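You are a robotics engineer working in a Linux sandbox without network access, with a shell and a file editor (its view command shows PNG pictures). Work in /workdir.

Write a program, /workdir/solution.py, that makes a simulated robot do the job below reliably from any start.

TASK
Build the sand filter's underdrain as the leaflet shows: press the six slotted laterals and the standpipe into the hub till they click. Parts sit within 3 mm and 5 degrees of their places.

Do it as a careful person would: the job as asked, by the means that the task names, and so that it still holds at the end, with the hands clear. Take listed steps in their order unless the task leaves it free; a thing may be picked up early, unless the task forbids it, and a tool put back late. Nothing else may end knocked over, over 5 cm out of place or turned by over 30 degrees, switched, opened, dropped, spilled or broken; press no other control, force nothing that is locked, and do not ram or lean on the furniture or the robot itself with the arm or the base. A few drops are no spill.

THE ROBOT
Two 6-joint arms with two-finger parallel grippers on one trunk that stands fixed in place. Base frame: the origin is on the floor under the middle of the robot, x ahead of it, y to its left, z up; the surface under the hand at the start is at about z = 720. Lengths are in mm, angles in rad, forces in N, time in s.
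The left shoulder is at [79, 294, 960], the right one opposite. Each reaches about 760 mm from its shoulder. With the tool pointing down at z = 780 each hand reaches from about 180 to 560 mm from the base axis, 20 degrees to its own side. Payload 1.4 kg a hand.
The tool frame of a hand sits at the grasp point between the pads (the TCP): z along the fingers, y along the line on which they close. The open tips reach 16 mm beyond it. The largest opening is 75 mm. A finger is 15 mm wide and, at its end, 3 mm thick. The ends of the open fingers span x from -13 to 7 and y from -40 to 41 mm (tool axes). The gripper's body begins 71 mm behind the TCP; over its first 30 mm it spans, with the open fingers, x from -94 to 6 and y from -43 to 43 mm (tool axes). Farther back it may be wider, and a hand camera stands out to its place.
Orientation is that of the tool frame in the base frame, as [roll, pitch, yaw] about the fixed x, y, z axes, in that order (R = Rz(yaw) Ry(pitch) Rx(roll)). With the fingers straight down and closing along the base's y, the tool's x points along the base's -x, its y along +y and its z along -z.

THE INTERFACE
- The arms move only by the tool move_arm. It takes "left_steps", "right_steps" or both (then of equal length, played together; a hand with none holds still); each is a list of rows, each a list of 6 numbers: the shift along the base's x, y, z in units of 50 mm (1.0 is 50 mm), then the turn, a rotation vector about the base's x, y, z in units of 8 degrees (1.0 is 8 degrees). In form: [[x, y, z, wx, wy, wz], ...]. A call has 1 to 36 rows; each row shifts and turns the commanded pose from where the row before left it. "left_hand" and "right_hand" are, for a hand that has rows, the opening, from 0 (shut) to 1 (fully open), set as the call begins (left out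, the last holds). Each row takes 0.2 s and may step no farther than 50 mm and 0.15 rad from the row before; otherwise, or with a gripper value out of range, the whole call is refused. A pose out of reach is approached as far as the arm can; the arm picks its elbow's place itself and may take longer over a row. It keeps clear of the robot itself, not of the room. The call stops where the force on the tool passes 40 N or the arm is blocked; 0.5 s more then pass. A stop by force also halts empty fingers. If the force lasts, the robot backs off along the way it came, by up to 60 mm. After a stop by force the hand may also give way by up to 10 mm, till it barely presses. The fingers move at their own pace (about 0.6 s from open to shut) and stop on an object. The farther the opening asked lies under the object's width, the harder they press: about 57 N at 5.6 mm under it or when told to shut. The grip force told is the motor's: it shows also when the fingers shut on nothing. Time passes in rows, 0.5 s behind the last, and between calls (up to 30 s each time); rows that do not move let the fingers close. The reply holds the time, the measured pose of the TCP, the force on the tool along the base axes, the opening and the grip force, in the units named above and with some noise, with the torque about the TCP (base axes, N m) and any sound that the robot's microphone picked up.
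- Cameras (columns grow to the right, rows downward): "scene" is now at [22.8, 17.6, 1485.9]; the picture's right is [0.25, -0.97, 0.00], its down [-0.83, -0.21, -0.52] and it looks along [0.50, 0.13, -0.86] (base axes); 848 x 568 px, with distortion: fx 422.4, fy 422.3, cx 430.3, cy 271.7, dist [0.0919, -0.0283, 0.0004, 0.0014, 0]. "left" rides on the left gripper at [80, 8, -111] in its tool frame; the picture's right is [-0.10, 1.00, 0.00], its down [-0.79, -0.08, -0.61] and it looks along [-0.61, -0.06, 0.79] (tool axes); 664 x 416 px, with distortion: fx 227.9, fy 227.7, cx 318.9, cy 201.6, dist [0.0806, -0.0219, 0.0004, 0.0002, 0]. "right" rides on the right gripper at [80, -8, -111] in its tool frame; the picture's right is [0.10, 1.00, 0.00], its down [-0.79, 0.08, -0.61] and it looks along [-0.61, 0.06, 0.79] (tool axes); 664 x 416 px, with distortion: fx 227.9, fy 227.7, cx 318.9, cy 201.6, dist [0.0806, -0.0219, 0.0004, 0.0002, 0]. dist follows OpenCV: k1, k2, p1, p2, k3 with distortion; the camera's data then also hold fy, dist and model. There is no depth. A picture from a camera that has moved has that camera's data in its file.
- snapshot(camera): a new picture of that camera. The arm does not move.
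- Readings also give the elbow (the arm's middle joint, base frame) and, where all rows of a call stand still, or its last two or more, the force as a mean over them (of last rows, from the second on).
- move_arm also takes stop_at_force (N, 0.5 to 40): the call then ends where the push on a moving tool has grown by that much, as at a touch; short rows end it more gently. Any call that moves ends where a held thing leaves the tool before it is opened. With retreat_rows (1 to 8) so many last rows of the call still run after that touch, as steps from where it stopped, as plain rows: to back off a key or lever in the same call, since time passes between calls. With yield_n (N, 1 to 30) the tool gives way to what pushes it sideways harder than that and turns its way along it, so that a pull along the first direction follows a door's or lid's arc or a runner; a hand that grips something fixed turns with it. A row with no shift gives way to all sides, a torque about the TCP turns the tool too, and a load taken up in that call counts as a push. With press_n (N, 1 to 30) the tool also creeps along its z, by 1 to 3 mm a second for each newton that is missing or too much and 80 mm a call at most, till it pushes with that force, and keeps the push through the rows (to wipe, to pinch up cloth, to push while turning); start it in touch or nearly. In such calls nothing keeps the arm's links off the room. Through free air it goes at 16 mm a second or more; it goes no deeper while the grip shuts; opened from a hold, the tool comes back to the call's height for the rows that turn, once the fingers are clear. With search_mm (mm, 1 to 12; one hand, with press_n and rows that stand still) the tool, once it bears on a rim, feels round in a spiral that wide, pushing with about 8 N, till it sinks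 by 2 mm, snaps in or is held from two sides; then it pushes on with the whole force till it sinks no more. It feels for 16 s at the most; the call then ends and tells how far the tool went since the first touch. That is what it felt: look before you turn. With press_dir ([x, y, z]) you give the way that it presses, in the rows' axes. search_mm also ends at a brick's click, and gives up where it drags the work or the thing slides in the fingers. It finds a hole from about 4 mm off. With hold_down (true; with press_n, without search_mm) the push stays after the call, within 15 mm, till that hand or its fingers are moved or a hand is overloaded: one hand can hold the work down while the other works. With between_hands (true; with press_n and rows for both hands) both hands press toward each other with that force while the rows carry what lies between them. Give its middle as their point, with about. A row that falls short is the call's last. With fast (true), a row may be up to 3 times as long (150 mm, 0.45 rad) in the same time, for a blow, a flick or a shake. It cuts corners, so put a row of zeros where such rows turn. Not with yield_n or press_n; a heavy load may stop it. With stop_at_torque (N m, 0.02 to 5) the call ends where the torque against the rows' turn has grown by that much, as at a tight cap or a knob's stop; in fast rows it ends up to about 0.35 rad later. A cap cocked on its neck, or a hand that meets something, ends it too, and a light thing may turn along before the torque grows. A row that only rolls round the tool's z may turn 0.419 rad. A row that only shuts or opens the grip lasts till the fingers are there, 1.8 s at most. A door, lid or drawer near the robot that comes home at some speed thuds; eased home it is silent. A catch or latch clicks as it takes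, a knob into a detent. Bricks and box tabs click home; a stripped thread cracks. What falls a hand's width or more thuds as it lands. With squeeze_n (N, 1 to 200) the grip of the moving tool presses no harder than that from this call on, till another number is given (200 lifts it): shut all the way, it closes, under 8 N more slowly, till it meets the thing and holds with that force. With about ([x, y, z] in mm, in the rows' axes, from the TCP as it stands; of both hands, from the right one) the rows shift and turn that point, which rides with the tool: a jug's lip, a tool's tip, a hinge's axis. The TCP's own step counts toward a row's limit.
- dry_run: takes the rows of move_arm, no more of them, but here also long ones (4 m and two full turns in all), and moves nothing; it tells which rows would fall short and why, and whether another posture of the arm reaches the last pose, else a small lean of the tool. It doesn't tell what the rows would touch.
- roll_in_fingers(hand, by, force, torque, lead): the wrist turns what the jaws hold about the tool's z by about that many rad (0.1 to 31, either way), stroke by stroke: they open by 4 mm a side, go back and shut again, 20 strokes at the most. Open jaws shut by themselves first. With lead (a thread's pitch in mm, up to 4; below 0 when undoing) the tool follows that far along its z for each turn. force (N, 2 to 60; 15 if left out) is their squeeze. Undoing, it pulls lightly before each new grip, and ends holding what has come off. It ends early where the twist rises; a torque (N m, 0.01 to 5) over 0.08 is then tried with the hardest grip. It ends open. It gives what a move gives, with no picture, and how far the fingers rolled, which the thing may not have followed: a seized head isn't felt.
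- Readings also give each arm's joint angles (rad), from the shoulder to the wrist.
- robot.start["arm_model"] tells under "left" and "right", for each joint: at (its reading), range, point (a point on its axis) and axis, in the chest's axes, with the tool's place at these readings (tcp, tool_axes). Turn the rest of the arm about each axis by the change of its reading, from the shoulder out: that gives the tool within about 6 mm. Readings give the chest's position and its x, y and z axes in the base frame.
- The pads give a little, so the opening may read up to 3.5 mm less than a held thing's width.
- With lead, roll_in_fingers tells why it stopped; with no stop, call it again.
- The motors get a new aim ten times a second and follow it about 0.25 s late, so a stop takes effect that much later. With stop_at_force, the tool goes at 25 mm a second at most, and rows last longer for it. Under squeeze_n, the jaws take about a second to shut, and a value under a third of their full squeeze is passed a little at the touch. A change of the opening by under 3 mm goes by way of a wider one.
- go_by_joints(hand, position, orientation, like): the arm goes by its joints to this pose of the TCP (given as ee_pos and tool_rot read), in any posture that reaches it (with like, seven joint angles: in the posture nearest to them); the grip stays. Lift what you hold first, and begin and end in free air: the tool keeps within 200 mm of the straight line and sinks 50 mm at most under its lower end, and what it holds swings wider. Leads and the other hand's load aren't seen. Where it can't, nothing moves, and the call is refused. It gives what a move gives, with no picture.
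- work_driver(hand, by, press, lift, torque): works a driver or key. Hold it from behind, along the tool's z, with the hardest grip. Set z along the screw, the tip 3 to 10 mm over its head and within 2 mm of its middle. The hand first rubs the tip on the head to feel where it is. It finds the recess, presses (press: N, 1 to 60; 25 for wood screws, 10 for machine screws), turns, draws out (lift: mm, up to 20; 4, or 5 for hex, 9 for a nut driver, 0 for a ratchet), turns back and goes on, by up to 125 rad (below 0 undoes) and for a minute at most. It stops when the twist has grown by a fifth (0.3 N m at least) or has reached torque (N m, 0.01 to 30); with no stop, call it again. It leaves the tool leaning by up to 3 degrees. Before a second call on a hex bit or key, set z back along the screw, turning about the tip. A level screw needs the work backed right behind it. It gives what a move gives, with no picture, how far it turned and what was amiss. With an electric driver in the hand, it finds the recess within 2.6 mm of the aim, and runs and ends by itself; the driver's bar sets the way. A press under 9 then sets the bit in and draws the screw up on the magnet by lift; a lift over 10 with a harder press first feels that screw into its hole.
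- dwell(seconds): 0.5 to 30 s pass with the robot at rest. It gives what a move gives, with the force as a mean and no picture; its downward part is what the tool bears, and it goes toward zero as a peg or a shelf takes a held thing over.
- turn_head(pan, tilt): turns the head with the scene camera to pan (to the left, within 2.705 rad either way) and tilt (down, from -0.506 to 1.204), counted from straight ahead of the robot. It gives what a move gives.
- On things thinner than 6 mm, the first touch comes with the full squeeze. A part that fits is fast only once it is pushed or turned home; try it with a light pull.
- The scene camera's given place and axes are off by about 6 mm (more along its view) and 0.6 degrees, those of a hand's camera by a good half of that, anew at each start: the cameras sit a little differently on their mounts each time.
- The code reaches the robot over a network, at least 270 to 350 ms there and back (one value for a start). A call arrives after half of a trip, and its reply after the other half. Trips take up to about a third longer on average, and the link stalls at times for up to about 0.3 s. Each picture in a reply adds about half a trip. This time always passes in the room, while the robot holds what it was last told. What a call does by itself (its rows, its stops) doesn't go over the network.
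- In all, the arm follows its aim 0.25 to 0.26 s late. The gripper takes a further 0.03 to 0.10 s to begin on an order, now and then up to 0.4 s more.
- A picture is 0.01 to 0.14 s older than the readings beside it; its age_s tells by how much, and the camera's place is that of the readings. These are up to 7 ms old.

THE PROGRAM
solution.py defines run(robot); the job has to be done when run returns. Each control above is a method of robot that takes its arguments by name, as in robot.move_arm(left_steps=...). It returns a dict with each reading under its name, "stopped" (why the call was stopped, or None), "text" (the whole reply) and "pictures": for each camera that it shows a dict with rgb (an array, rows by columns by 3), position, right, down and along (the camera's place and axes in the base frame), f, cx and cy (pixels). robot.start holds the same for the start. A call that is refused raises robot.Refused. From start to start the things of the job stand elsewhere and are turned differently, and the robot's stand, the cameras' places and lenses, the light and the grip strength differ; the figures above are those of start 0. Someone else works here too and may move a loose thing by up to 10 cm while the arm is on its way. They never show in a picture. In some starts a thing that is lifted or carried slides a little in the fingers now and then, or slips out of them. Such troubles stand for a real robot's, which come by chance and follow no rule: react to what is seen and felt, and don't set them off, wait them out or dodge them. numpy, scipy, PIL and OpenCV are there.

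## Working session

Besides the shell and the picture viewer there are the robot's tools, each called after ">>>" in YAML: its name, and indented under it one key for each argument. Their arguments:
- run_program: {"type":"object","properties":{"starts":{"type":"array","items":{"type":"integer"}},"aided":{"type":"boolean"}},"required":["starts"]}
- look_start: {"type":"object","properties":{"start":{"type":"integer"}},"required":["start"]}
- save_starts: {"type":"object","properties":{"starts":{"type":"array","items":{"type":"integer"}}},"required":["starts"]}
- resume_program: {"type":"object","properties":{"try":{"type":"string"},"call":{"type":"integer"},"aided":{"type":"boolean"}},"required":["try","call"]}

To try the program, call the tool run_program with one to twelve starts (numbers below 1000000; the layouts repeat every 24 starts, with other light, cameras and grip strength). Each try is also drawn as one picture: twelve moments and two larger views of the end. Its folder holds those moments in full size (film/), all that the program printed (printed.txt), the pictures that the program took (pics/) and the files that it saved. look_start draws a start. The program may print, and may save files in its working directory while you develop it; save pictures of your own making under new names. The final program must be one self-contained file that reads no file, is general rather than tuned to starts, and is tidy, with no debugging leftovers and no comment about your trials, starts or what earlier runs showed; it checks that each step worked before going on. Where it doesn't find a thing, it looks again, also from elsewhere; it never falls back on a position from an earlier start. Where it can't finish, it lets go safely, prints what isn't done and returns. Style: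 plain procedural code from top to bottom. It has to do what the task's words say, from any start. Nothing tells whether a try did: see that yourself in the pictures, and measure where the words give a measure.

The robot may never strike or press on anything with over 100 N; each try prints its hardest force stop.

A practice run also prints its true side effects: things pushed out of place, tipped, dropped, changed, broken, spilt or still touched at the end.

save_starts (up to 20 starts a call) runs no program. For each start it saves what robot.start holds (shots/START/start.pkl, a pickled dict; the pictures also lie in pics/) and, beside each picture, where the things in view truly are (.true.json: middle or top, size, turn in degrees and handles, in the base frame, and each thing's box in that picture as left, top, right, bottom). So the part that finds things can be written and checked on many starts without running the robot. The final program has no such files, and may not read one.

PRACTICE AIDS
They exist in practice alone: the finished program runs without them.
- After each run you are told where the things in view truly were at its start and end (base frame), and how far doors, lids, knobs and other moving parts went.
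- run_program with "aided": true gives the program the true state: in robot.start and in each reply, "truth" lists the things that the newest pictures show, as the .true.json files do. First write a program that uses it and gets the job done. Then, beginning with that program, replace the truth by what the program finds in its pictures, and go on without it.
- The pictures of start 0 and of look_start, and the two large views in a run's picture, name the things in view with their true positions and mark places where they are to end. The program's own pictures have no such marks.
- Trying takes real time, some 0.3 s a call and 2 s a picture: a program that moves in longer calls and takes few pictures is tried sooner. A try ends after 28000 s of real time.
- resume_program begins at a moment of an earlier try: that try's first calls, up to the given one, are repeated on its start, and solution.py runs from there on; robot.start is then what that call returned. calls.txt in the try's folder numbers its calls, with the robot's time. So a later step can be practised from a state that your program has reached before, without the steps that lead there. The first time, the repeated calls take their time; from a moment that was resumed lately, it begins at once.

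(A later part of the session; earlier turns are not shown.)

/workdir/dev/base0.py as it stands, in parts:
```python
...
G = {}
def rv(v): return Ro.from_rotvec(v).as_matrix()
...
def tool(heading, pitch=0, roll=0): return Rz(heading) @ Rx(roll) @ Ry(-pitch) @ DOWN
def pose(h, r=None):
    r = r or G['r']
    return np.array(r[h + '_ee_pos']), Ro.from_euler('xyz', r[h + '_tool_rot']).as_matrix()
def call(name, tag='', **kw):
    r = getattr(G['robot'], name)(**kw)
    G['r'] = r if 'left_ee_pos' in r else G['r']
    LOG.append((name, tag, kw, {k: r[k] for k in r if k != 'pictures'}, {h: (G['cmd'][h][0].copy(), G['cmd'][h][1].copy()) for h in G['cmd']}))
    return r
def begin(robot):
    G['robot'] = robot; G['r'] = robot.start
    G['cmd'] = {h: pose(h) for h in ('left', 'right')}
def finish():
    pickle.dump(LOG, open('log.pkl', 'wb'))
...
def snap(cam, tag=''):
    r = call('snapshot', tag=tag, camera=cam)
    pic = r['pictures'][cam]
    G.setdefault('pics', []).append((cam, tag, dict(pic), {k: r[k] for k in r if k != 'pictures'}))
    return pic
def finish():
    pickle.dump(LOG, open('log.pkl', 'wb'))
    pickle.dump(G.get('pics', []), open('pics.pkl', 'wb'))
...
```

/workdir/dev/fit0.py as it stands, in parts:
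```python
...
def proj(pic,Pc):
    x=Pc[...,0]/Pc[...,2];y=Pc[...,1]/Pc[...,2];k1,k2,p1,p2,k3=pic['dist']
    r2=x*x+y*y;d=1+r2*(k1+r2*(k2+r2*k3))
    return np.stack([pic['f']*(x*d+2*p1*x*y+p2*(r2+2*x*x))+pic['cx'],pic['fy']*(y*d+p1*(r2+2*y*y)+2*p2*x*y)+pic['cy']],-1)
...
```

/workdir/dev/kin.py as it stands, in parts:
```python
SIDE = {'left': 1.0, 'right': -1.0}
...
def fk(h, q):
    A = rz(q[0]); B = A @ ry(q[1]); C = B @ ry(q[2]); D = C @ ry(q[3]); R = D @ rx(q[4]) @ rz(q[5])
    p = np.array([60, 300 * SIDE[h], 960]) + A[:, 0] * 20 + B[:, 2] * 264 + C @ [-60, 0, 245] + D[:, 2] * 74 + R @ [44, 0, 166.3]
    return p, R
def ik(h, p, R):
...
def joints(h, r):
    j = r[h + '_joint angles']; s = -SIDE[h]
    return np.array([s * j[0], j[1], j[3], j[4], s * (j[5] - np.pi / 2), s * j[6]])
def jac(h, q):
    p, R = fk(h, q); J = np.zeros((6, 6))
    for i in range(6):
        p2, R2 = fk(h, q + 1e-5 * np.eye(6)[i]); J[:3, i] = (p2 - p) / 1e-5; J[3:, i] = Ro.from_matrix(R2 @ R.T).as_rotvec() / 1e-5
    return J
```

```bash
cd /workdir && cat > dev/an2.py <<'EOF'
import sys
exec(open('dev/base0.py').read());exec(open('dev/kin.py').read())
L=pickle.load(open('runs/005_start22/log.pkl','rb'))
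np.set_printoptions(precision=0,suppress=True,linewidth=200,formatter={'float':lambda x:'%5.0f'%x})
h='right';prev=None;pc=None
for i,(name,tag,kw,r,cmd) in enumerate(L):
    if name=='go_by_joints': h=kw['hand'];q0=ik(h,np.array([400,150*SIDE[h],850.]),Ro.from_euler('xyz',kw['orientation']).as_matrix());qc=q0;pc=qc
    else: qc=ik(h,*cmd[h])
    q=joints(h,r);q2=ik(h,*pose(h,r))
    J=jac(h,q);w=np.r_[np.array(r[h+'_wrist_force'])/1000,r[h+'_wrist_torque']]
    if i<56 or i>95: print('%3d'%i,name[:4],'cmd',(qc-q0)*1e3,'err',(q-qc)*1e3,'dq',(q-prev)*1e3 if prev is not None else '','tau',J.T@w*100)
    prev=q
EOF
python3 dev/an2.py
```

```text
  0 go_b cmd [    0     0     0     0     0     0] err [   -5   -10   -15    42    31    80] dq  tau [  -13   -74   -88   -27     8    -3]
  1 dwel cmd [    0     0     0     0     0     0] err [   -5   -10   -12    13    17    14] dq [    0     0     3   -29   -14   -66] tau [  -62   -82   -96   -35    31    -4]
  2 move cmd [    4     6    -6    12    12    12] err [   -9   -15    -6     1     5     2] dq [    0     0     0     0     0     0] tau [  -26   -63   -74   -29     9    -4]
  3 move cmd [    8    11   -11    24    24    24] err [   -9   -21    -1   -11    -5    -8] dq [    4     0     0     0     2     2] tau [  -20   -40    -6    15     5    -0]
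  4 move cmd [   12    17   -17    36    36    36] err [  -10   -16     5   -11   -14   -13] dq [    3    11     0    12     3     7] tau [    1    30   128    87    -1     7]
  5 move cmd [   16    22   -22    48    48    48] err [   -8   -20    10   -14   -13   -15] dq [    6     1     0     9    13    10] tau [   13    32   139    97    -7     8]
  6 move cmd [   20    28   -28    60    60    60] err [   -7   -22    16   -16   -11   -16] dq [    5     4     0    10    14    11] tau [   -6    47   178   121     5    13]
  7 move cmd [   24    34   -34    72    72    72] err [   -6   -17    17   -12   -11   -14] dq [    5    10    -5    16    12    14] tau [   12    26   162   122    -7    15]
  8 move cmd [   28    39   -39    84    84    84] err [  -10   -21    20   -17   -15   -12] dq [    0     2    -2     7     8    14] tau [  -32    39   202   149    14    17]
  9 move cmd [   32    45   -45    96    96    96] err [   -7   -23    23   -19   -11   -10] dq [    7     4    -3    10    16    14] tau [   -3    82   224   142     6    15]
 10 move cmd [   28    39   -39    84    84    84] err [   -3   -12    13    -1     1     2] dq [    0     5    -4     6     0     0] tau [  -28    97   213   126    13    24]
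 11 move cmd [   24    34   -34    72    72    72] err [   -1    -6     8    11    11    14] dq [   -2     0     0     0    -2     0] tau [   -8    29    79    56     4    14]
 12 move cmd [   20    28   -28    60    60    60] err [   -0    -3     2    16    13    15] dq [   -3    -2     0    -7   -10   -11] tau [   -3   -15   -26    -7     3     4]
 13 move cmd [   16    22   -22    48    48    48] err [    2     3    -4    14    14    10] dq [   -2     0     0   -14   -11   -17] tau [   18   -21   -51   -26    -8     4]
 14 move cmd [   12    17   -17    36    36    36] err [    6     8    -9    19    13     8] dq [    0     0     0    -7   -13   -14] tau [   35   -10   -64   -45   -12     0]
 15 move cmd [    8    11   -11    24    24    24] err [    8    14   -11    13    14    11] dq [   -2     0     4   -18   -11    -9] tau [   17   -73  -169   -99   -12    -7]
 16 move cmd [    4     6    -6    12    12    12] err [    5    20   -16    18    16    13] dq [   -7     0     0    -7   -10   -10] tau [  -22   -58  -176  -113     9   -13]
 17 move cmd [    0     0     0     0     0     0] err [    9    25   -17    20    15    11] dq [    0     0     5   -10   -13   -14] tau [   -5   -41  -180  -129    -0   -15]
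 18 move cmd [   -4    -6     6   -12   -12   -12] err [    8    29   -19    23    17    10] dq [   -5    -2     4    -9   -10   -13] tau [  -12   -73  -181  -111     4   -16]
 19 move cmd [   -8   -11    11   -24   -24   -24] err [   10    29   -16    18    18    14] dq [   -2    -5     8   -17   -11    -8] tau [  -14   -30  -178  -130     9   -18]
 20 move cmd [  -12   -17    17   -36   -36   -36] err [    7    28   -16    17    16    17] dq [   -7    -7     6   -13   -14    -9] tau [  -37   -51  -190  -130    18   -18]
 21 move cmd [  -16   -22    22   -48   -48   -48] err [   10    29   -18    19    18    12] dq [   -1    -5     3   -10   -10   -17] tau [   17   -69  -221  -147   -11   -17]
 22 move cmd [  -20   -28    28   -60   -60   -60] err [   12    27   -15    15    21    20] dq [   -2    -7     9   -16    -9    -4] tau [   12   -28  -196  -145    -2   -19]
 23 move cmd [  -24   -34    34   -72   -72   -72] err [    9    28   -14    15    16    13] dq [   -7    -5     7   -12   -17   -19] tau [   -1   -33  -190  -135     5   -19]
 24 move cmd [  -28   -39    39   -84   -84   -84] err [    9    27   -14    16    19    14] dq [   -4    -6     5   -11    -9   -11] tau [  -50   -40  -186  -129    23   -17]
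 25 move cmd [  -32   -45    45   -96   -96   -96] err [    6    32   -18    20    14    11] dq [   -7    -1     2    -8   -17   -15] tau [  -16   -19  -152  -111    11   -16]
 26 move cmd [  -28   -39    39   -84   -84   -84] err [    2    24   -11     6     0    -3] dq [    0    -2     1    -2    -2    -2] tau [  -60   -18  -154  -116    26   -16]
 27 move cmd [  -24   -34    34   -72   -72   -72] err [    2    19    -6    -6    -9    -8] dq [    4     0     0     0     3     7] tau [  -21   -32  -159  -119     4   -26]
 28 move cmd [  -20   -28    28   -60   -60   -60] err [   -0    13    -0   -18   -12   -10] dq [    2     0     0     0     9    10] tau [  -49    14   -83   -81    26   -24]
 29 move cmd [  -16   -22    22   -48   -48   -48] err [   -3    10     6   -13   -13   -13] dq [    1     2     0    17    11     9] tau [   17    60    57    15    -2    -2]
 30 move cmd [  -12   -17    17   -36   -36   -36] err [   -7     4    11   -14   -13   -13] dq [    0     0     0    11    12    12] tau [    7    68    98    44    -0     2]
 31 move cmd [   -8   -11    11   -24   -24   -24] err [  -11    -2    17   -19   -16   -12] dq [    0     0     0     7     9    13] tau [  -18    62   126    69    10     5]
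 32 move cmd [   -4    -6     6   -12   -12   -12] err [   -8    -7    22   -19   -13   -14] dq [    7     0     0    12    15    10] tau [  -14    97   199   111    15    11]
 33 move cmd [    0     0     0     0     0     0] err [  -10   -13    18   -15   -14   -10] dq [    2     0   -10    16    11    16] tau [  -14    61   169   106    10    13]
 34 move cmd [    4    -4    26     8   -43    29] err [   -7    -9   -10   -14    18   -15] dq [    7     0    -2    10   -11    24] tau [    0   -43   -26    -4     6    -7]
 35 dwel cmd [    4    -4    26     8   -43    29] err [   -5    -9    -8   -14    18   -11] dq [    2     0     2     0     0     4] tau [  -22   -49   -34    -8    11    -8]
 36 move cmd [   39    28   -28  -101   -50     3] err [   -5   -20    22    16    16    12] dq [   35    21   -24   -80    -9    -2] tau [   23    72   212   147    -3    36]
 37 move cmd [  -70    -7   -50   -59   -44   -25] err [    4    15    19   -16    10    10] dq [ -100     0   -25    11     0   -31] tau [   59    97   111    44   -15    16]
 38 move cmd [   12    31    -5   109   -53    28] err [   -9   -22   -17   -18    13   -18] dq [   70     1     9   165    -6    26] tau [    2   -93   -57    -2    -3    -6]
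 39 dwel cmd [   12    31    -5   109   -53    28] err [   -9   -22   -15    -9    13   -15] dq [    0     0     2     9     0     3] tau [  -39   -86   -77   -24    18   -11]
 40 move cmd [   27     3   -30   -74   -37    18] err [   -7     5    10    29    -3    -0] dq [   16    -1     0  -145     0     4] tau [  -38    10     5     5    15    -0]
 41 move cmd [  -30    -6    -6    43    17    28] err [    4    14   -14   -20   -14   -15] dq [  -46     0     0    68    43    -4] tau [   19   -24  -104   -85   -13   -18]
 42 move cmd [  -20    -4    31   119  -101   121] err [   -1    13   -17   -16    26   -15] dq [    6     1    34    81   -78    93] tau [  -33   -58  -152  -104    18   -23]
 43 dwel cmd [  -20    -4    31   119  -101   121] err [   -1    12   -13   -13    17    -7] dq [    0    -1     4     3    -9     8] tau [  -13   -37  -121   -89    12   -24]
 44 move cmd [   40    23    11   -25   117   157] err [  -11   -14     9    26   -27   -15] dq [   50     1     2  -106   173    27] tau [  -20    56   172   121    12    16]
 45 move cmd [   54    39    14   -97    -0    53] err [   -8   -17     6    23    23    17] dq [   16    13     0   -74   -67   -72] tau [   -9    20   125   100    10    22]
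 46 move cmd [  -39    12    17    56   -95   -53] err [    4    10     1   -26    21    18] dq [  -80     0    -2   103   -96  -105] tau [   -0    26     9   -10     8     3]
 47 dwel cmd [  -39    12    17    56   -95   -53] err [    4    10     1   -15    13    10] dq [    0     0     0    11    -8    -8] tau [    1    10   -38   -41     9    -8]
 48 move cmd [  -13   -35    70   -40    26   -21] err [   -7    27   -14    21   -19   -13] dq [   14   -30    38   -60    89    10] tau [  -82   -28  -144  -105    33   -25]
 49 move cmd [   48    40    25  -176     4    55] err [   -4   -16    19    25     8   -15] dq [   64    31   -12  -132     5    73] tau [    8    74   197   130     5    17]
 50 move cmd [   30   -19    73  -106   -53    75] err [    7    30   -17   -17    21   -10] dq [   -7   -12    12    29   -44    25] tau [   -9   -21  -178  -143    11   -34]
 51 dwel cmd [   30   -19    73  -106   -53    75] err [    7    28   -15   -13    16    -7] dq [    0    -2     2     4    -5     3] tau [    5    12  -125  -117     9   -30]
 52 move cmd [    1    60     8   -51   -30   -87] err [    9   -19    20   -21    -5    24] dq [  -26    32   -30    47     2  -131] tau [   48    85   221   138   -19    28]
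 53 move cmd [  -38    19    23   104   -60   135] err [    5    22    -3   -21    17   -28] dq [  -44     0    -8   154    -9   171] tau [   -2    30   -35   -54    10   -14]
 54 move cmd [   -9    47   -17   -59    20    83] err [   -9    -6    16    28   -17    13] dq [   16     0   -21  -114    47   -12] tau [   -2    68   169   113    -1    22]
 55 dwel cmd [   -9    47   -17   -59    20    83] err [   -9    -6    12    18   -12     8] dq [    0     0    -4   -10     5    -5] tau [    7    62   150   101    -6    26]
 96 dwel cmd [  -25    70   -28   -36   -85   -28] err [    7   -19    20    16    16    14] dq [    0     0    -3    -5    -3    -3] tau [   35    46   207   154   -13   -20]
 97 move cmd [   -0    23   -24   -15  -113   -66] err [   -8    27    16    -5    14    14] dq [   10    -1     0     0   -30   -39] tau [  -25   101    36   -24    15     8]
 98 move cmd [   83    31   -31  -107   -78    -2] err [   -6    19    21    19   -23   -21] dq [   84     0    -2   -68    -2    30] tau [  -34   106    92    32     8   -12]
 99 move cmd [    1   -22   -51   114    36   -30] err [    2    29    15   -17   -23    12] dq [  -73   -44   -26   185   114     5] tau [   18   103    37   -36   -25    14]
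100 dwel cmd [    1   -22   -51   114    36   -30] err [    2    25    13   -14   -20    12] dq [    0    -4    -2     3     3     0] tau [   26    70    34   -17   -29    11]
101 move cmd [   -7   -16  -117     9   -86   -80] err [    6    18    22    21    21    18] dq [   -4     0   -57   -70   -80   -45] tau [   18    67    30    -6    -9     6]
102 move cmd [  -19    22   -47  -115    51    60] err [    4   -20   -14    21   -26   -18] dq [  -14     0    34  -124    89   105] tau [   37  -126  -124   -37   -10    -3]
103 move cmd [  -29    17   -12    24  -101    67] err [    7   -13   -12   -20    25    -9] dq [   -7     2    37    98  -101    15] tau [   36   -60   -69   -29    -4    -0]
104 dwel cmd [  -29    17   -12    24  -101    67] err [    7   -13   -12   -13    14    -9] dq [    0     0     0     7   -11     0] tau [   43   -88   -98   -42   -11     8]
105 move cmd [  338  -120   -39   313  -410 -1201] err [   -3    25    19   -17    18    35] dq [  357   -99     4   285  -305 -1223] tau [  -36    78    62   -12    25    -0]
```

```bash
cd /workdir && cat > dev/mot0.py <<'EOF'
UP = np.array([8, 20, 16, 18, 17, 14]) * 1e-3
DN = np.array([8, 28, 20, 18, 17, 14]) * 1e-3
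LO = np.array([-2.5, -1.4, 0.5, -1.48, -1.48, -2.0]); HI = np.array([2.5, 2.0, 2.9, 1.48, 1.48, 2.0])
def reach(h, p, R):
    q = ik(h, p, R)
    return bool(np.all(q > LO) and np.all(q < HI))
def qnow(h): return joints(h, G['r'])
def send(h, qs, grip=None, **kw):
    rows = []; p0, R0 = G['cmd'][h]
    for q in qs:
        p, R = fk(h, q); d = p - p0; w = Ro.from_matrix(R @ R0.T).as_rotvec()
        n = int(max(1, np.ceil(np.linalg.norm(d) / 48), np.ceil(np.linalg.norm(w) / .145)))
        rows += [[float(x) for x in np.r_[d / n / 50, np.degrees(w) / n / 8]]] * n
        p0, R0 = p, R
    if grip is not None: kw[h + '_hand'] = grip
    for i in range(0, len(rows), 36):
        if i + 36 >= len(rows): G['cmd'][h] = (p0, R0)
        r = call('move_arm', **{h + '_steps': rows[i:i + 36]}, **kw)
        odd = [k + ': ' + str(r[k]) for k in r if 'reach' in k or 'sound' in k or 'clear' in k]
        if r['stopped'] or odd: print('!!', r['stopped'], odd)
    return r
def move(h, p, R, grip=None, step=30, still=1, extra=0, **kw):
    q = qnow(h); p0, R0 = fk(h, q); lead = ik(h, *G['cmd'][h]) - q
    w = Ro.from_matrix(R @ R0.T).as_rotvec(); d = np.array(p, float) - p0
    n = int(max(1, np.ceil(np.linalg.norm(d) / step), np.ceil(np.linalg.norm(w) / .1)))
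    qs = []
    for i in range(1, n + 1):
        q1 = ik(h, p0 + d * i / n, rv(w * i / n) @ R0)
        m = abs(q1 - q) > .0015
        lead = np.where(m, np.where(q1 > q, UP, -DN), lead); q = np.where(m, q1, q)
        qs.append(q + lead + extra)
    return send(h, qs + qs[-1:] * still, grip, **kw)
def home(h, p, R):
    call('go_by_joints', hand=h, position=[float(x) for x in p], orientation=[float(x) for x in Ro.from_matrix(R).as_euler('xyz')])
    G['cmd'][h] = (np.array(p, float), R)
CAM = {h: (np.array([80.3, 8 * SIDE[h], -110.4]), np.array([[-.0975 * SIDE[h], .9952, 0], [-.7872, -.0771 * SIDE[h], -.6118], [-.6089, -.0597 * SIDE[h], .791]]).T) for h in SIDE}
def aim(h, target, R, dist, row=85):
    c, C = CAM[h]; ray = np.array([0, (row - 201.6) / 228, 1]); ray /= np.linalg.norm(ray)
    return np.array(target) - R @ (c + C @ ray * dist)
EOF
cat > dev/e3.py <<'EOF'
def run(robot):
    begin(robot)
    rng = np.random.default_rng(1)
    for h in SIDE: home(h, [250, 430 * SIDE[h], 930], tool(0, 0))
    call('turn_head', pan=0.0, tilt=1.0)
    snap('scene')
    T = G['pics'][-1][3]['truth']
    hub = np.array([t for t in T if t['name'] == 'filter hub'][0]['centre'])
    for h in SIDE:
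        az = np.degrees(np.arctan2(hub[1] - 300 * SIDE[h], hub[0] - 60)); n = 0
        while n < 14:
            R = tool(az + rng.uniform(-70, 70), rng.uniform(0, 50), rng.uniform(-25, 25))
            p = aim(h, hub, R, rng.uniform(150, 230))
            if p[2] < 820 or (p + R @ CAM[h][0])[2] < 820 or not reach(h, p, R) or not reach(h, (p + pose(h)[0]) / 2, R): continue
            move(h, p, R, still=2); snap(h, 'hub'); n += 1
            print(h, (qnow(h) - ik(h, p, R)) * 1000)
        for t in T:
            if t['name'] == 'slotted lateral' and (t['centre'][1] - hub[1]) * SIDE[h] > 0:
                for pitch in (20, 30, 40, 50):
                    R = tool(t['yaw'] + 90, pitch); p = aim(h, t['centre'], R, 190, 110)
                    if reach(h, p, R):
                        move(h, p, R, still=2); snap(h, 'lat'); break
        move(h, [300, 350 * SIDE[h], 800], tool(0, -10), still=0) if False else None
        move(h, hub + [-70, 100 * SIDE[h], 90], tool(0, 0), still=0)
        for g in (0.0, 0.34, 0.6, 1.0):
            send(h, [ik(h, *G['cmd'][h])] * 4, g); snap(h, 'fingers')
        move(h, [250, 430 * SIDE[h], 930], tool(0, 0))
    finish()
EOF
cat dev/base0.py dev/kin.py dev/mot0.py dev/e3.py > solution.py
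```

```text
(no output)
```

>>> run_program:
  starts: [22,7,8]
  aided: true

```text
start 22: the program ran to its end; ended at 164 s after 92 calls; force stops 0; side effects: none; picture: runs/006_start22/film.png
truly, at the start (base frame, mm): filter hub middle [393.0, 14.0, 749.0], turned 38.0 degrees; slotted lateral middle [492.0, 326.0, 734.0], turned -119.0 degrees; slotted lateral middle [470.0, 239.0, 734.0], turned -96.0 degrees; slotted lateral middle [583.0, 110.0, 734.0], turned -119.0 degrees; slotted lateral middle [372.0, -248.0, 734.0], turned -113.0 degrees; slotted lateral middle [447.0, -341.0, 734.0], turned -101.0 degrees; slotted lateral middle [478.0, -445.0, 734.0], turned -91.0 degrees; standpipe middle [592.0, -306.0, 748.0], turned 16.0 degrees; hose cuff middle [435.0, 560.0, 748.0], turned -90.0 degrees; hinge pin middle [333.0, 576.0, 730.0], turned -90.0 degrees; vacuum head wheel middle [556.0, 500.0, 748.0], turned -90.0 degrees; vacuum head wheel middle [554.0, 560.0, 748.0], turned -90.0 degrees; vacuum head wheel middle [556.0, 620.0, 748.0], turned -90.0 degrees; wheel rest middle [555.0, 590.0, 725.0], turned -90.0 degrees; vacuum head wheel middle [556.0, 680.0, 748.0], turned -90.0 degrees; pipe rest middle [594.0, -306.0, 727.0], turned -74.0 degrees
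truly, at the end (base frame, mm): filter hub middle [393.0, 14.0, 749.0], turned 38.0 degrees; slotted lateral middle [492.0, 326.0, 734.0], turned -119.0 degrees; slotted lateral middle [524.0, 212.0, 734.0], turned -96.0 degrees; slotted lateral middle [583.0, 110.0, 734.0], turned -119.0 degrees; slotted lateral middle [372.0, -248.0, 734.0], turned -113.0 degrees; slotted lateral middle [447.0, -341.0, 734.0], turned -101.0 degrees; slotted lateral middle [478.0, -445.0, 734.0], turned -91.0 degrees; standpipe middle [592.0, -306.0, 748.0], turned 16.0 degrees; hinge pin middle [333.0, 576.0, 730.0], turned -90.0 degrees; hose cuff middle [435.0, 560.0, 748.0], turned -90.0 degrees; vacuum head wheel middle [556.0, 500.0, 748.0], turned -90.0 degrees; vacuum head wheel middle [554.0, 560.0, 748.0], turned -90.0 degrees; wheel rest middle [555.0, 590.0, 725.0], turned -90.0 degrees; vacuum head wheel middle [556.0, 620.0, 748.0], turned -90.0 degrees; pipe rest middle [594.0, -306.0, 727.0], turned -74.0 degrees; vacuum head wheel middle [556.0, 680.0, 748.0], turned -90.0 degrees
left [-7.13  7.15 -1.5   4.74 -0.53 -0.44]
left [-4.86 -0.76  3.17  0.6  -0.64 -1.15]
left [ 5.92  3.67 -0.49  1.93 -4.96  4.08]
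left [-3.48 -3.16  2.55  3.68 -6.11  1.91]
left [-0.1  -0.11  1.65  4.68  2.19  4.28]
left [ 1.37 -1.61 -1.55 -1.76  5.53 -0.47]
left [ 3.77  6.25 -3.11  3.6   2.4  -0.53]
left [ 2.94 -3.14 -0.29  4.58  5.16 -1.17]
left [ 1.58  0.14  3.62  2.44 -4.24  0.15]
left [ -1.57 -11.39  13.28  -8.45   7.13   5.89]
left [  1.18 -14.42  14.96  -3.82   6.53  -4.11]
left [ 3.18  2.95  6.05 -5.24  3.57  2.21]
left [-0.98 -3.76  2.95  1.27  3.66 -0.37]
left [-6.22  1.    5.41 -2.14 -0.16 -2.81]
right [ 4.24 -7.09  9.99 -2.63 -3.96  3.12]
right [ -2.08 -10.    12.51  -6.76   0.11  -2.5 ]
right [ 0.23  1.77 10.21 -9.87  0.78  0.86]
right [-1.46  1.74 -0.82  6.86 -3.9  -3.37]
right [ 1.96 -6.53 -2.94  2.44  1.52 -1.1 ]
right [ -2.59   2.42 -13.83   0.64  -0.12  -0.78]
right [-1.52 -1.98  3.67 -2.    5.63  1.84]
right [ 3.42 -2.59  1.03 -2.71  6.57 -2.05]
right [  1.63  -7.8   12.34 -12.1   -2.2   -5.55]
right [ -5.6  -16.57  23.2   -9.68  -3.04  -0.22]
right [ 0.06 -5.84  0.95  6.77 -2.88  1.06]
right [ 1.99  0.49 -6.64 13.09 -7.21 -4.6 ]
right [-0.48 -0.52  8.06 -6.53 -1.84 -2.12]
right [ 1.13 -2.93  0.42  6.49 -6.42 -1.87]

start 7: the program ran to its end; ended at 157 s after 92 calls; force stops 0; side effects: none; picture: runs/006_start7/film.png
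truly, at the start (base frame, mm): filter hub middle [423.0, 89.0, 749.0], turned 66.0 degrees; slotted lateral middle [523.0, 494.0, 734.0], turned -73.0 degrees; slotted lateral middle [397.0, 373.0, 734.0], turned -85.0 degrees; slotted lateral middle [439.0, 218.0, 734.0], turned -90.0 degrees; slotted lateral middle [442.0, -92.0, 734.0], turned -82.0 degrees; slotted lateral middle [401.0, -161.0, 734.0], turned -91.0 degrees; slotted lateral middle [545.0, -280.0, 734.0], turned -98.0 degrees; standpipe middle [638.0, -79.0, 748.0], turned 0.0 degrees; pipe rest middle [640.0, -80.0, 727.0], turned -90.0 degrees
truly, at the end (base frame, mm): filter hub middle [423.0, 89.0, 749.0], turned 66.0 degrees; slotted lateral middle [523.0, 494.0, 734.0], turned -73.0 degrees; slotted lateral middle [397.0, 373.0, 734.0], turned -85.0 degrees; slotted lateral middle [439.0, 218.0, 734.0], turned -90.0 degrees; slotted lateral middle [442.0, -92.0, 734.0], turned -82.0 degrees; slotted lateral middle [401.0, -161.0, 734.0], turned -91.0 degrees; slotted lateral middle [545.0, -280.0, 734.0], turned -98.0 degrees; standpipe middle [638.0, -79.0, 748.0], turned 0.0 degrees
left [2.97 7.56 6.5  0.19 8.99 3.91]
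left [-6.92 -0.95  3.75 -1.89  0.78  1.2 ]
left [ 3.1  -4.44  0.23  6.56  1.03  2.75]
left [ 3.77 -4.01  3.94  0.08 -2.59  2.27]
left [-2.23 -5.26  7.03  1.38  0.75  1.24]
left [-0.87 -5.55  9.43  2.01  6.33 11.85]
left [ 2.3  -7.46  5.47 -7.12 10.11  5.44]
left [  3.97   6.35   2.28 -10.16   3.88   5.65]
left [ 1.33  0.73 -1.47  7.67  4.12 -3.61]
left [ 0.96  0.25 -2.1   8.33 -4.11 -4.31]
left [-3.42 -6.97  9.08 -1.32  1.15  5.46]
left [ 4.2  -8.5   3.86  5.66  3.86  0.03]
left [ 5.24  1.52 -0.1  -2.89  3.24  4.75]
left [-5.75 -6.57  1.72  2.82  4.84 -1.64]
right [ 1.3  -6.81  2.68  0.12 -1.79 -7.58]
right [ 2.21 -6.19 -5.41  6.61  3.99  5.14]
right [ -1.27 -19.92  20.4   -5.96  -3.87  -1.01]
right [ 1.    8.08 -2.98  4.29  1.8  -1.12]
right [-1.43  0.21  1.59  6.35 -4.15 -5.57]
right [ 8.69 -1.34 -3.69  4.56  6.12  7.41]
right [ 1.96 -7.17  1.33  0.06 -4.64  0.89]
right [ -4.65   1.66   4.68   0.56 -10.    -6.74]
right [ 0.57 -5.37  7.92 -7.67  0.1  -0.34]
right [  0.91  -5.01  -8.62   8.64 -10.11  -4.75]
right [-0.54  9.82 -1.84  0.72  1.48 -3.34]
right [ 2.26 -6.86 -1.3   2.97 -0.5   1.96]
right [ -2.84  -3.41 -10.85   8.88   2.51  -1.98]
right [ 6.77 -9.42  7.88  5.49  2.62  4.07]

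start 8: the program ran to its end; ended at 158 s after 92 calls; force stops 0; side effects: none; picture: runs/006_start8/film.png
truly, at the start (base frame, mm): filter hub middle [533.0, 198.0, 749.0], turned -74.0 degrees; slotted lateral middle [410.0, 452.0, 734.0], turned -86.0 degrees; slotted lateral middle [531.0, 388.0, 734.0], turned -80.0 degrees; slotted lateral middle [430.0, 308.0, 734.0], turned -96.0 degrees; slotted lateral middle [364.0, -12.0, 734.0], turned -76.0 degrees; slotted lateral middle [528.0, -57.0, 734.0], turned -54.0 degrees; slotted lateral middle [466.0, -185.0, 734.0], turned -81.0 degrees; standpipe middle [651.0, -140.0, 748.0], turned -9.0 degrees
truly, at the end (base frame, mm): filter hub middle [533.0, 198.0, 749.0], turned -74.0 degrees; slotted lateral middle [410.0, 452.0, 734.0], turned -86.0 degrees; slotted lateral middle [531.0, 388.0, 734.0], turned -80.0 degrees; slotted lateral middle [430.0, 308.0, 734.0], turned -96.0 degrees; slotted lateral middle [364.0, -12.0, 734.0], turned -76.0 degrees; slotted lateral middle [528.0, -57.0, 734.0], turned -54.0 degrees; slotted lateral middle [466.0, -185.0, 734.0], turned -81.0 degrees; standpipe middle [651.0, -140.0, 748.0], turned -9.0 degrees; hinge pin middle [333.0, 726.0, 730.0], turned -90.0 degrees; vacuum head wheel middle [556.0, 650.0, 748.0], turned -90.0 degrees
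left [ 1.02  4.02  8.05 -2.16  5.63  0.65]
left [-3.35 -5.22  8.38 -7.02  1.41  3.99]
left [ 4.91  9.6  -2.17 -1.25 -4.57  0.64]
left [-2.33 -5.   -0.81  3.71 -4.83  0.26]
left [-4.18  6.81 -3.44  8.64  4.77  2.9 ]
left [-0.64  3.1  -2.38 -0.5   3.43  1.04]
left [ 7.02  4.14 -0.96 -0.    4.43  1.21]
left [ 2.65 -3.83  0.2  -1.74  3.21 -1.39]
left [ -0.91   2.08   5.64 -12.47  -3.55  -7.44]
left [-2.03 -5.78 -0.69 -0.13  1.53  0.78]
left [ 6.87  4.58  1.18 -1.6   3.29 -2.7 ]
left [-2.31 -0.82  4.7  -5.72  0.64  0.65]
left [-6.9  -0.83 -2.19  1.78 -2.1  -2.6 ]
left [ 0.11 -6.37  8.45 -7.24 -4.43 -6.09]
right [ 5.34 -5.67 -7.05  4.78  1.36 -6.24]
right [  3.14 -15.19   4.8    3.83  -0.75   3.71]
right [-7.8  16.87 -1.98  1.44  1.68 -0.78]
right [ 6.64 -0.68 10.64 -1.23  0.04 -2.15]
right [ -5.6  -11.99   3.86  -2.13  -1.79   1.74]
right [ -1.1  -10.24   1.62  -2.54   5.66   5.77]
right [ -0.4    2.7  -25.36  14.6    1.83  -2.06]
right [  8.06 -10.55  -3.02  -1.12   2.58  -2.37]
right [-5.84 -1.57  6.75 -2.02 -2.31 -0.8 ]
right [  3.5  -15.15   8.54  -9.93  -5.04  -4.18]
right [-6.75 -8.98  0.14 -0.04 -1.55 -2.51]
right [ -1.54  -3.11 -16.18  15.95  -3.74  -3.28]
right [ 1.67 -2.94 -3.62  6.79  1.12 -0.35]
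right [-0.25 12.72  3.24  6.47 -4.19 -0.2 ]
```

```bash
cd /workdir && python3 -c "
import pickle,numpy as np,cv2
P=[p for p in pickle.load(open('runs/006_start22/pics.pkl','rb')) if p[1]=='fingers']
print([(p[0],p[3][p[0]+'_opening']) for p in P])
T=[]
for i in (4,5,7,3):
    im=(255*(P[i][2]['rgb'][130:416,100:560]/255.)**.5).astype('uint8')
    T.append(cv2.resize(im,None,fx=2,fy=2,interpolation=cv2.INTER_CUBIC))
cv2.imwrite('/tmp/a.png',np.vstack([np.hstack(T[:2]),np.hstack(T[2:])])[...,::-1])
"
```

```text
Traceback (most recent call last):
  File "<string>", line 4, in <module>
    print([(p[0],p[3][p[0]+'_opening']) for p in P])
                 ~~~~^^^^^^^^^^^^^^^^^
KeyError: 'left_opening'
```

View /tmp/a.png

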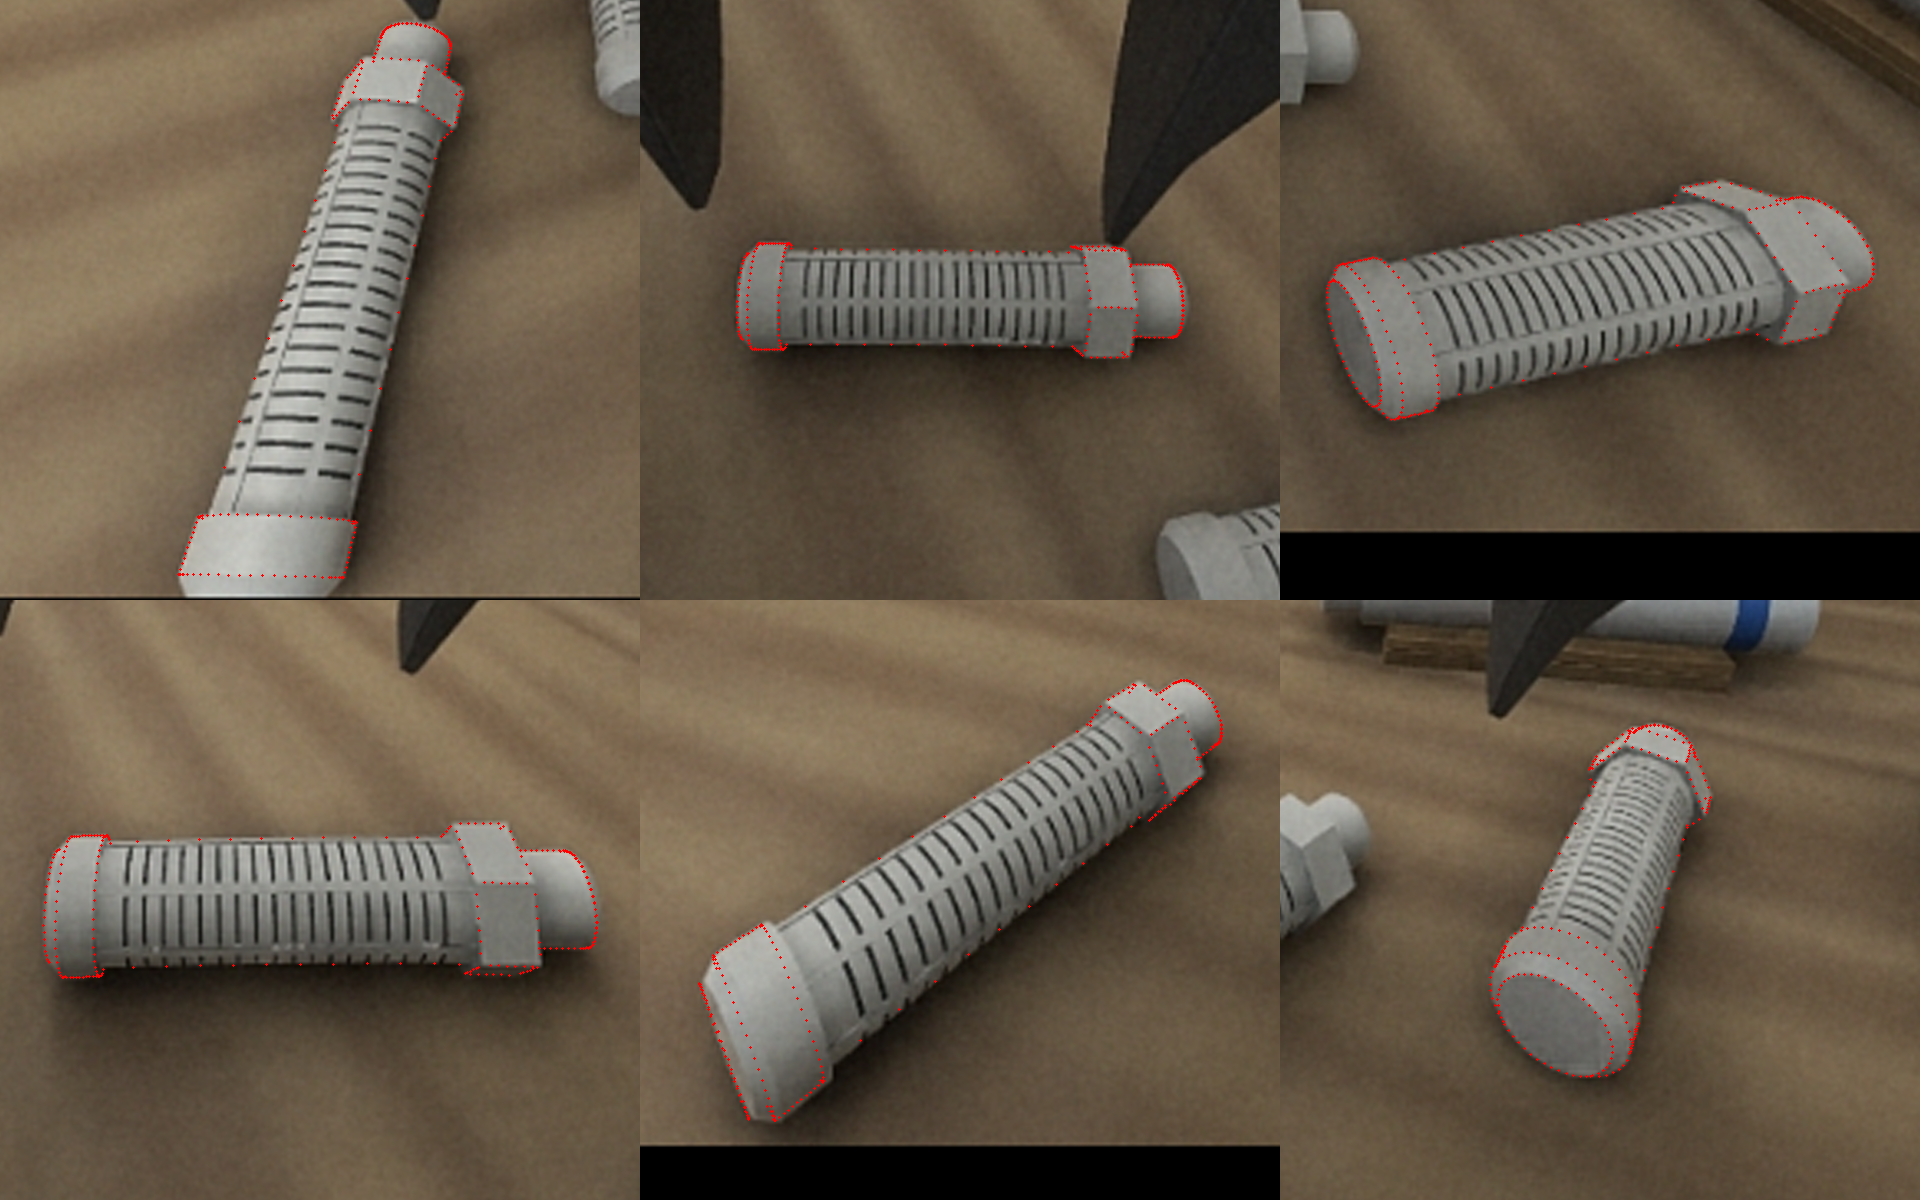

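```bash
cd /workdir && cat > dev/load.py <<'EOF'
import pickle
def load(run):
    L=pickle.load(open(f'/workdir/runs/{run}/log.pkl','rb'));P=pickle.load(open(f'/workdir/runs/{run}/pics.pkl','rb'))
    out=[];last=None;k=0
    for name,tag,kw,r,cmd in L:
        if 'left_ee_pos' in r: last=r
        if name=='snapshot':
            out.append(dict(cam=P[k][0],tag=P[k][1],pic=P[k][2],truth=P[k][3].get('truth'),r=last,cmd=cmd));k+=1
    return out
EOF
cd dev; python3 -c "
import pickle,numpy as np,cv2
from load import *
A=load('006_start22');print(pickle.load(open('../runs/006_start22/pics.pkl','rb'))[3][3].keys())
P=[p for p in A if p['tag']=='fingers']
print([(p['cam'],p['r'][p['cam']+'_opening']) for p in P])
T=[]
for i in (4,5,7,3):
    im=(255*(P[i]['pic']['rgb'][130:416,100:560]/255.)**.5).astype('uint8')
    T.append(cv2.resize(im,None,fx=2,fy=2,interpolation=cv2.INTER_CUBIC))
cv2.imwrite('/tmp/a.png',np.vstack([np.hstack(T[:2]),np.hstack(T[2:])])[...,::-1])
"
```

```text
dict_keys(['stopped', 'text', 'taken', 'truth'])
[('left', 0.0), ('left', 26.0), ('left', 45.0), ('left', 75.0), ('right', 0.0), ('right', 26.0), ('right', 45.0), ('right', 75.0)]
```

View /tmp/a.png

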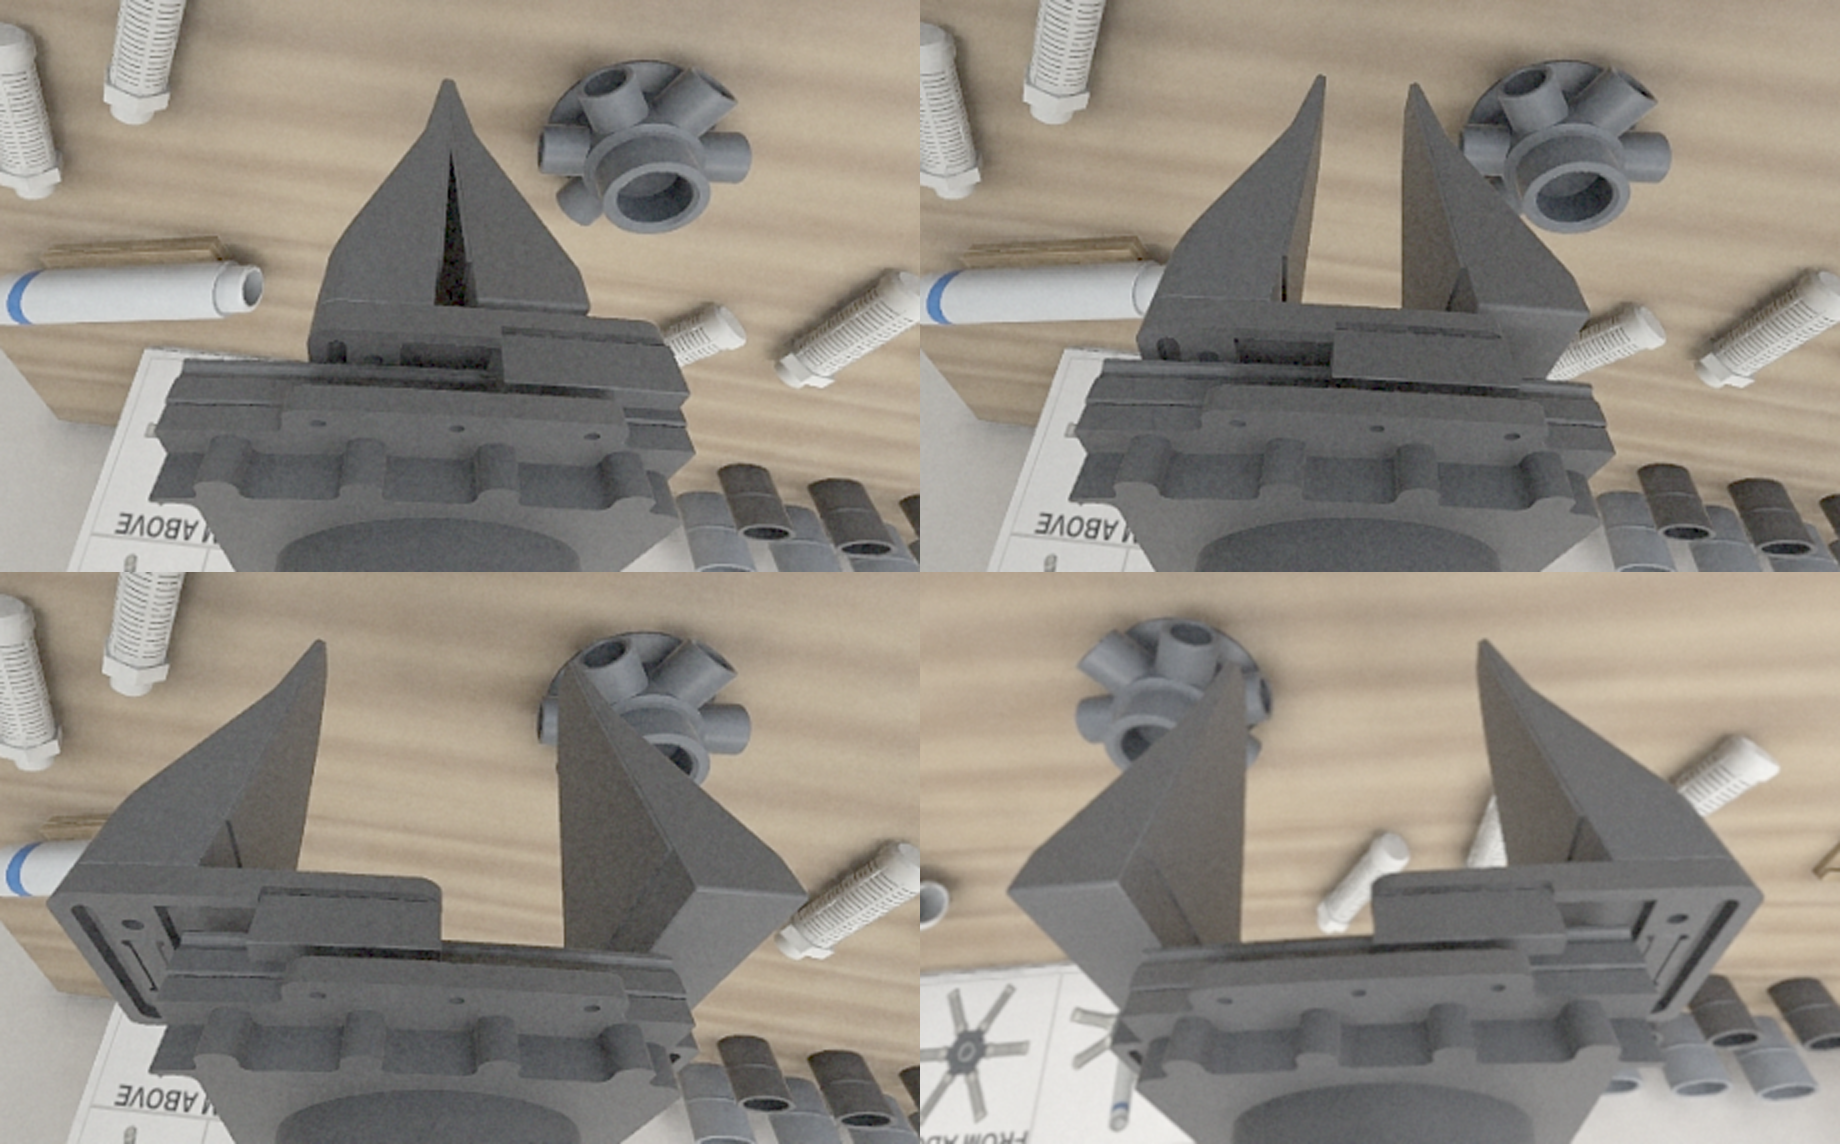

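```bash
cd /workdir/dev && cat > fing.py <<'EOF'
from fit0 import *
from load import *
SIDE={'left':1.,'right':-1.}
CAM = {h: (np.array([80.3, 8 * SIDE[h], -110.4]), Ro.from_matrix(np.array([[-.0975 * SIDE[h], .9952, 0], [-.7872, -.0771 * SIDE[h], -.6118], [-.6089, -.0597 * SIDE[h], .791]]).T).as_matrix()) for h in SIDE}
A=load('006_start22');pic=[p for p in A if p['cam']=='right'][0]['pic']
def tri(obs,sg):
    c,C=CAM['right']
    def res(x): return np.concatenate([proj(pic,C.T@(x*[1,sg,1]+[0,sg*o/2,0]-c))-(np.array(u)/2+[100,130]-.25) for o,u in obs])
    r=least_squares(res,[0,5,-20.]);print(r.x,abs(r.fun).max());return r.x
for a,b in [((445,80),(320,640)),((427,128),(273,690)),((335,245),(125,800)),((322,298),(72,868))]: tri([(0,a),(75,(b[0],b[1]-572))],-1)
for a,b in [((451,80),(1414-920,85)),((470,130),(1439-920,135))]: tri([(0,a),(26,b)],1)
for a,b in [((580,272),(785,850)),((590,308),(808,895)),((478,305),(697,887))]: tri([(0,a),(75,(b[0],b[1]-572))],1)
c,C=CAM['right']
def onplane(u,y):
    u=np.array(u)/2+[100,130];r=least_squares(lambda x:proj(pic,C.T@(np.array([x[0],y,x[1]])-c))-u,[0,0.]);print('plane',r.x)
for u in [(558,700),(560,800),(565,945),(590,690),(670,845),(697,887)]: onplane((u[0],u[1]-572),37.5)
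for u in [(325,680),(298,870),(230,820)]: onplane((u[0],u[1]-572),-37.5)
EOF
python3 fing.py
cd /workdir; cat > dev/e4.py <<'EOF'
def run(robot):
    begin(robot)
    call('turn_head', pan=0.0, tilt=1.0)
    home('right', [330, -190, 930], tool(70, 30))
    for k, (R, p) in enumerate([(tool(-20, 0), [400, 20, 830]), (tool(-80, 25), [400, 10, 830]), (tool(40, 0), [380, 60, 830])]):
        if k == 0: home('left', p, R)
        else: move('left', p, R)
        for g in ((1, 0.34) if k == 0 else (0.34,)):
            send('left', [ik('left', *G['cmd']['left'])] * 4, g)
            snap('right', 'other'); snap('scene', 'other')
    move('left', [400, 100, 850], tool(-20, 0))
    move('right', [380, -120, 860], tool(80, 60), still=2); snap('right', 'other')
    finish()
EOF
cat dev/base0.py dev/kin.py dev/mot0.py dev/e4.py > solution.py
```

```text
[11.24 -0.83 11.54] 0.22840732965426014
[ 13.36   4.31 -17.85] 0.5827646679213672
[  9.99  20.96 -52.29] 1.6208598747307121
[ 12.13  20.45 -66.44] 1.7659590701607044
[12.57  2.43  8.81] 0.34100510635377645
[ 11.15   7.1  -13.9 ] 0.28246810453075
[ 13.46  24.73 -57.25] 2.528434453348268
[ 12.19  24.89 -64.49] 0.5570756966546924
[ 12.36   5.44 -65.15] 1.4746747066791386
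plane [0.6  5.65]
plane [-17.6  -19.25]
plane [-39.37 -50.02]
plane [ 17.23 -12.91]
plane [ 18.74 -61.36]
plane [ 20.04 -69.84]
plane [-7.95 18.83]
plane [-43.36 -30.  ]
plane [ 13.8 -58.1]
```

>>> run_program:
  starts: [22]
  aided: true

```text
start 22: the program ran to its end; ended at 30 s after 20 calls; force stops 0; side effects: none; picture: runs/007_start22/film.png
truly, at the start (base frame, mm): filter hub middle [393.0, 14.0, 749.0], turned 38.0 degrees; slotted lateral middle [492.0, 326.0, 734.0], turned -119.0 degrees; slotted lateral middle [470.0, 239.0, 734.0], turned -96.0 degrees; slotted lateral middle [583.0, 110.0, 734.0], turned -119.0 degrees; slotted lateral middle [372.0, -248.0, 734.0], turned -113.0 degrees; slotted lateral middle [447.0, -341.0, 734.0], turned -101.0 degrees; slotted lateral middle [478.0, -445.0, 734.0], turned -91.0 degrees; standpipe middle [592.0, -306.0, 748.0], turned 16.0 degrees; hose cuff middle [435.0, 560.0, 748.0], turned -90.0 degrees; hinge pin middle [333.0, 576.0, 730.0], turned -90.0 degrees; vacuum head wheel middle [556.0, 500.0, 748.0], turned -90.0 degrees; vacuum head wheel middle [554.0, 560.0, 748.0], turned -90.0 degrees; vacuum head wheel middle [556.0, 620.0, 748.0], turned -90.0 degrees; wheel rest middle [555.0, 590.0, 725.0], turned -90.0 degrees; vacuum head wheel middle [556.0, 680.0, 748.0], turned -90.0 degrees; pipe rest middle [594.0, -306.0, 727.0], turned -74.0 degrees
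truly, at the end (base frame, mm): filter hub middle [393.0, 14.0, 749.0], turned 38.0 degrees; slotted lateral middle [492.0, 326.0, 734.0], turned -119.0 degrees; slotted lateral middle [470.0, 239.0, 734.0], turned -96.0 degrees; slotted lateral middle [583.0, 110.0, 734.0], turned -119.0 degrees; slotted lateral middle [372.0, -248.0, 734.0], turned -113.0 degrees; slotted lateral middle [447.0, -341.0, 734.0], turned -101.0 degrees; slotted lateral middle [478.0, -445.0, 734.0], turned -91.0 degrees; standpipe middle [592.0, -306.0, 748.0], turned 16.0 degrees; pipe rest middle [594.0, -306.0, 727.0], turned -74.0 degrees; leaflet middle [807.0, -124.0, 853.0], turned -86.0 degrees; vacuum head wheel middle [556.0, 500.0, 748.0], turned -90.0 degrees
```

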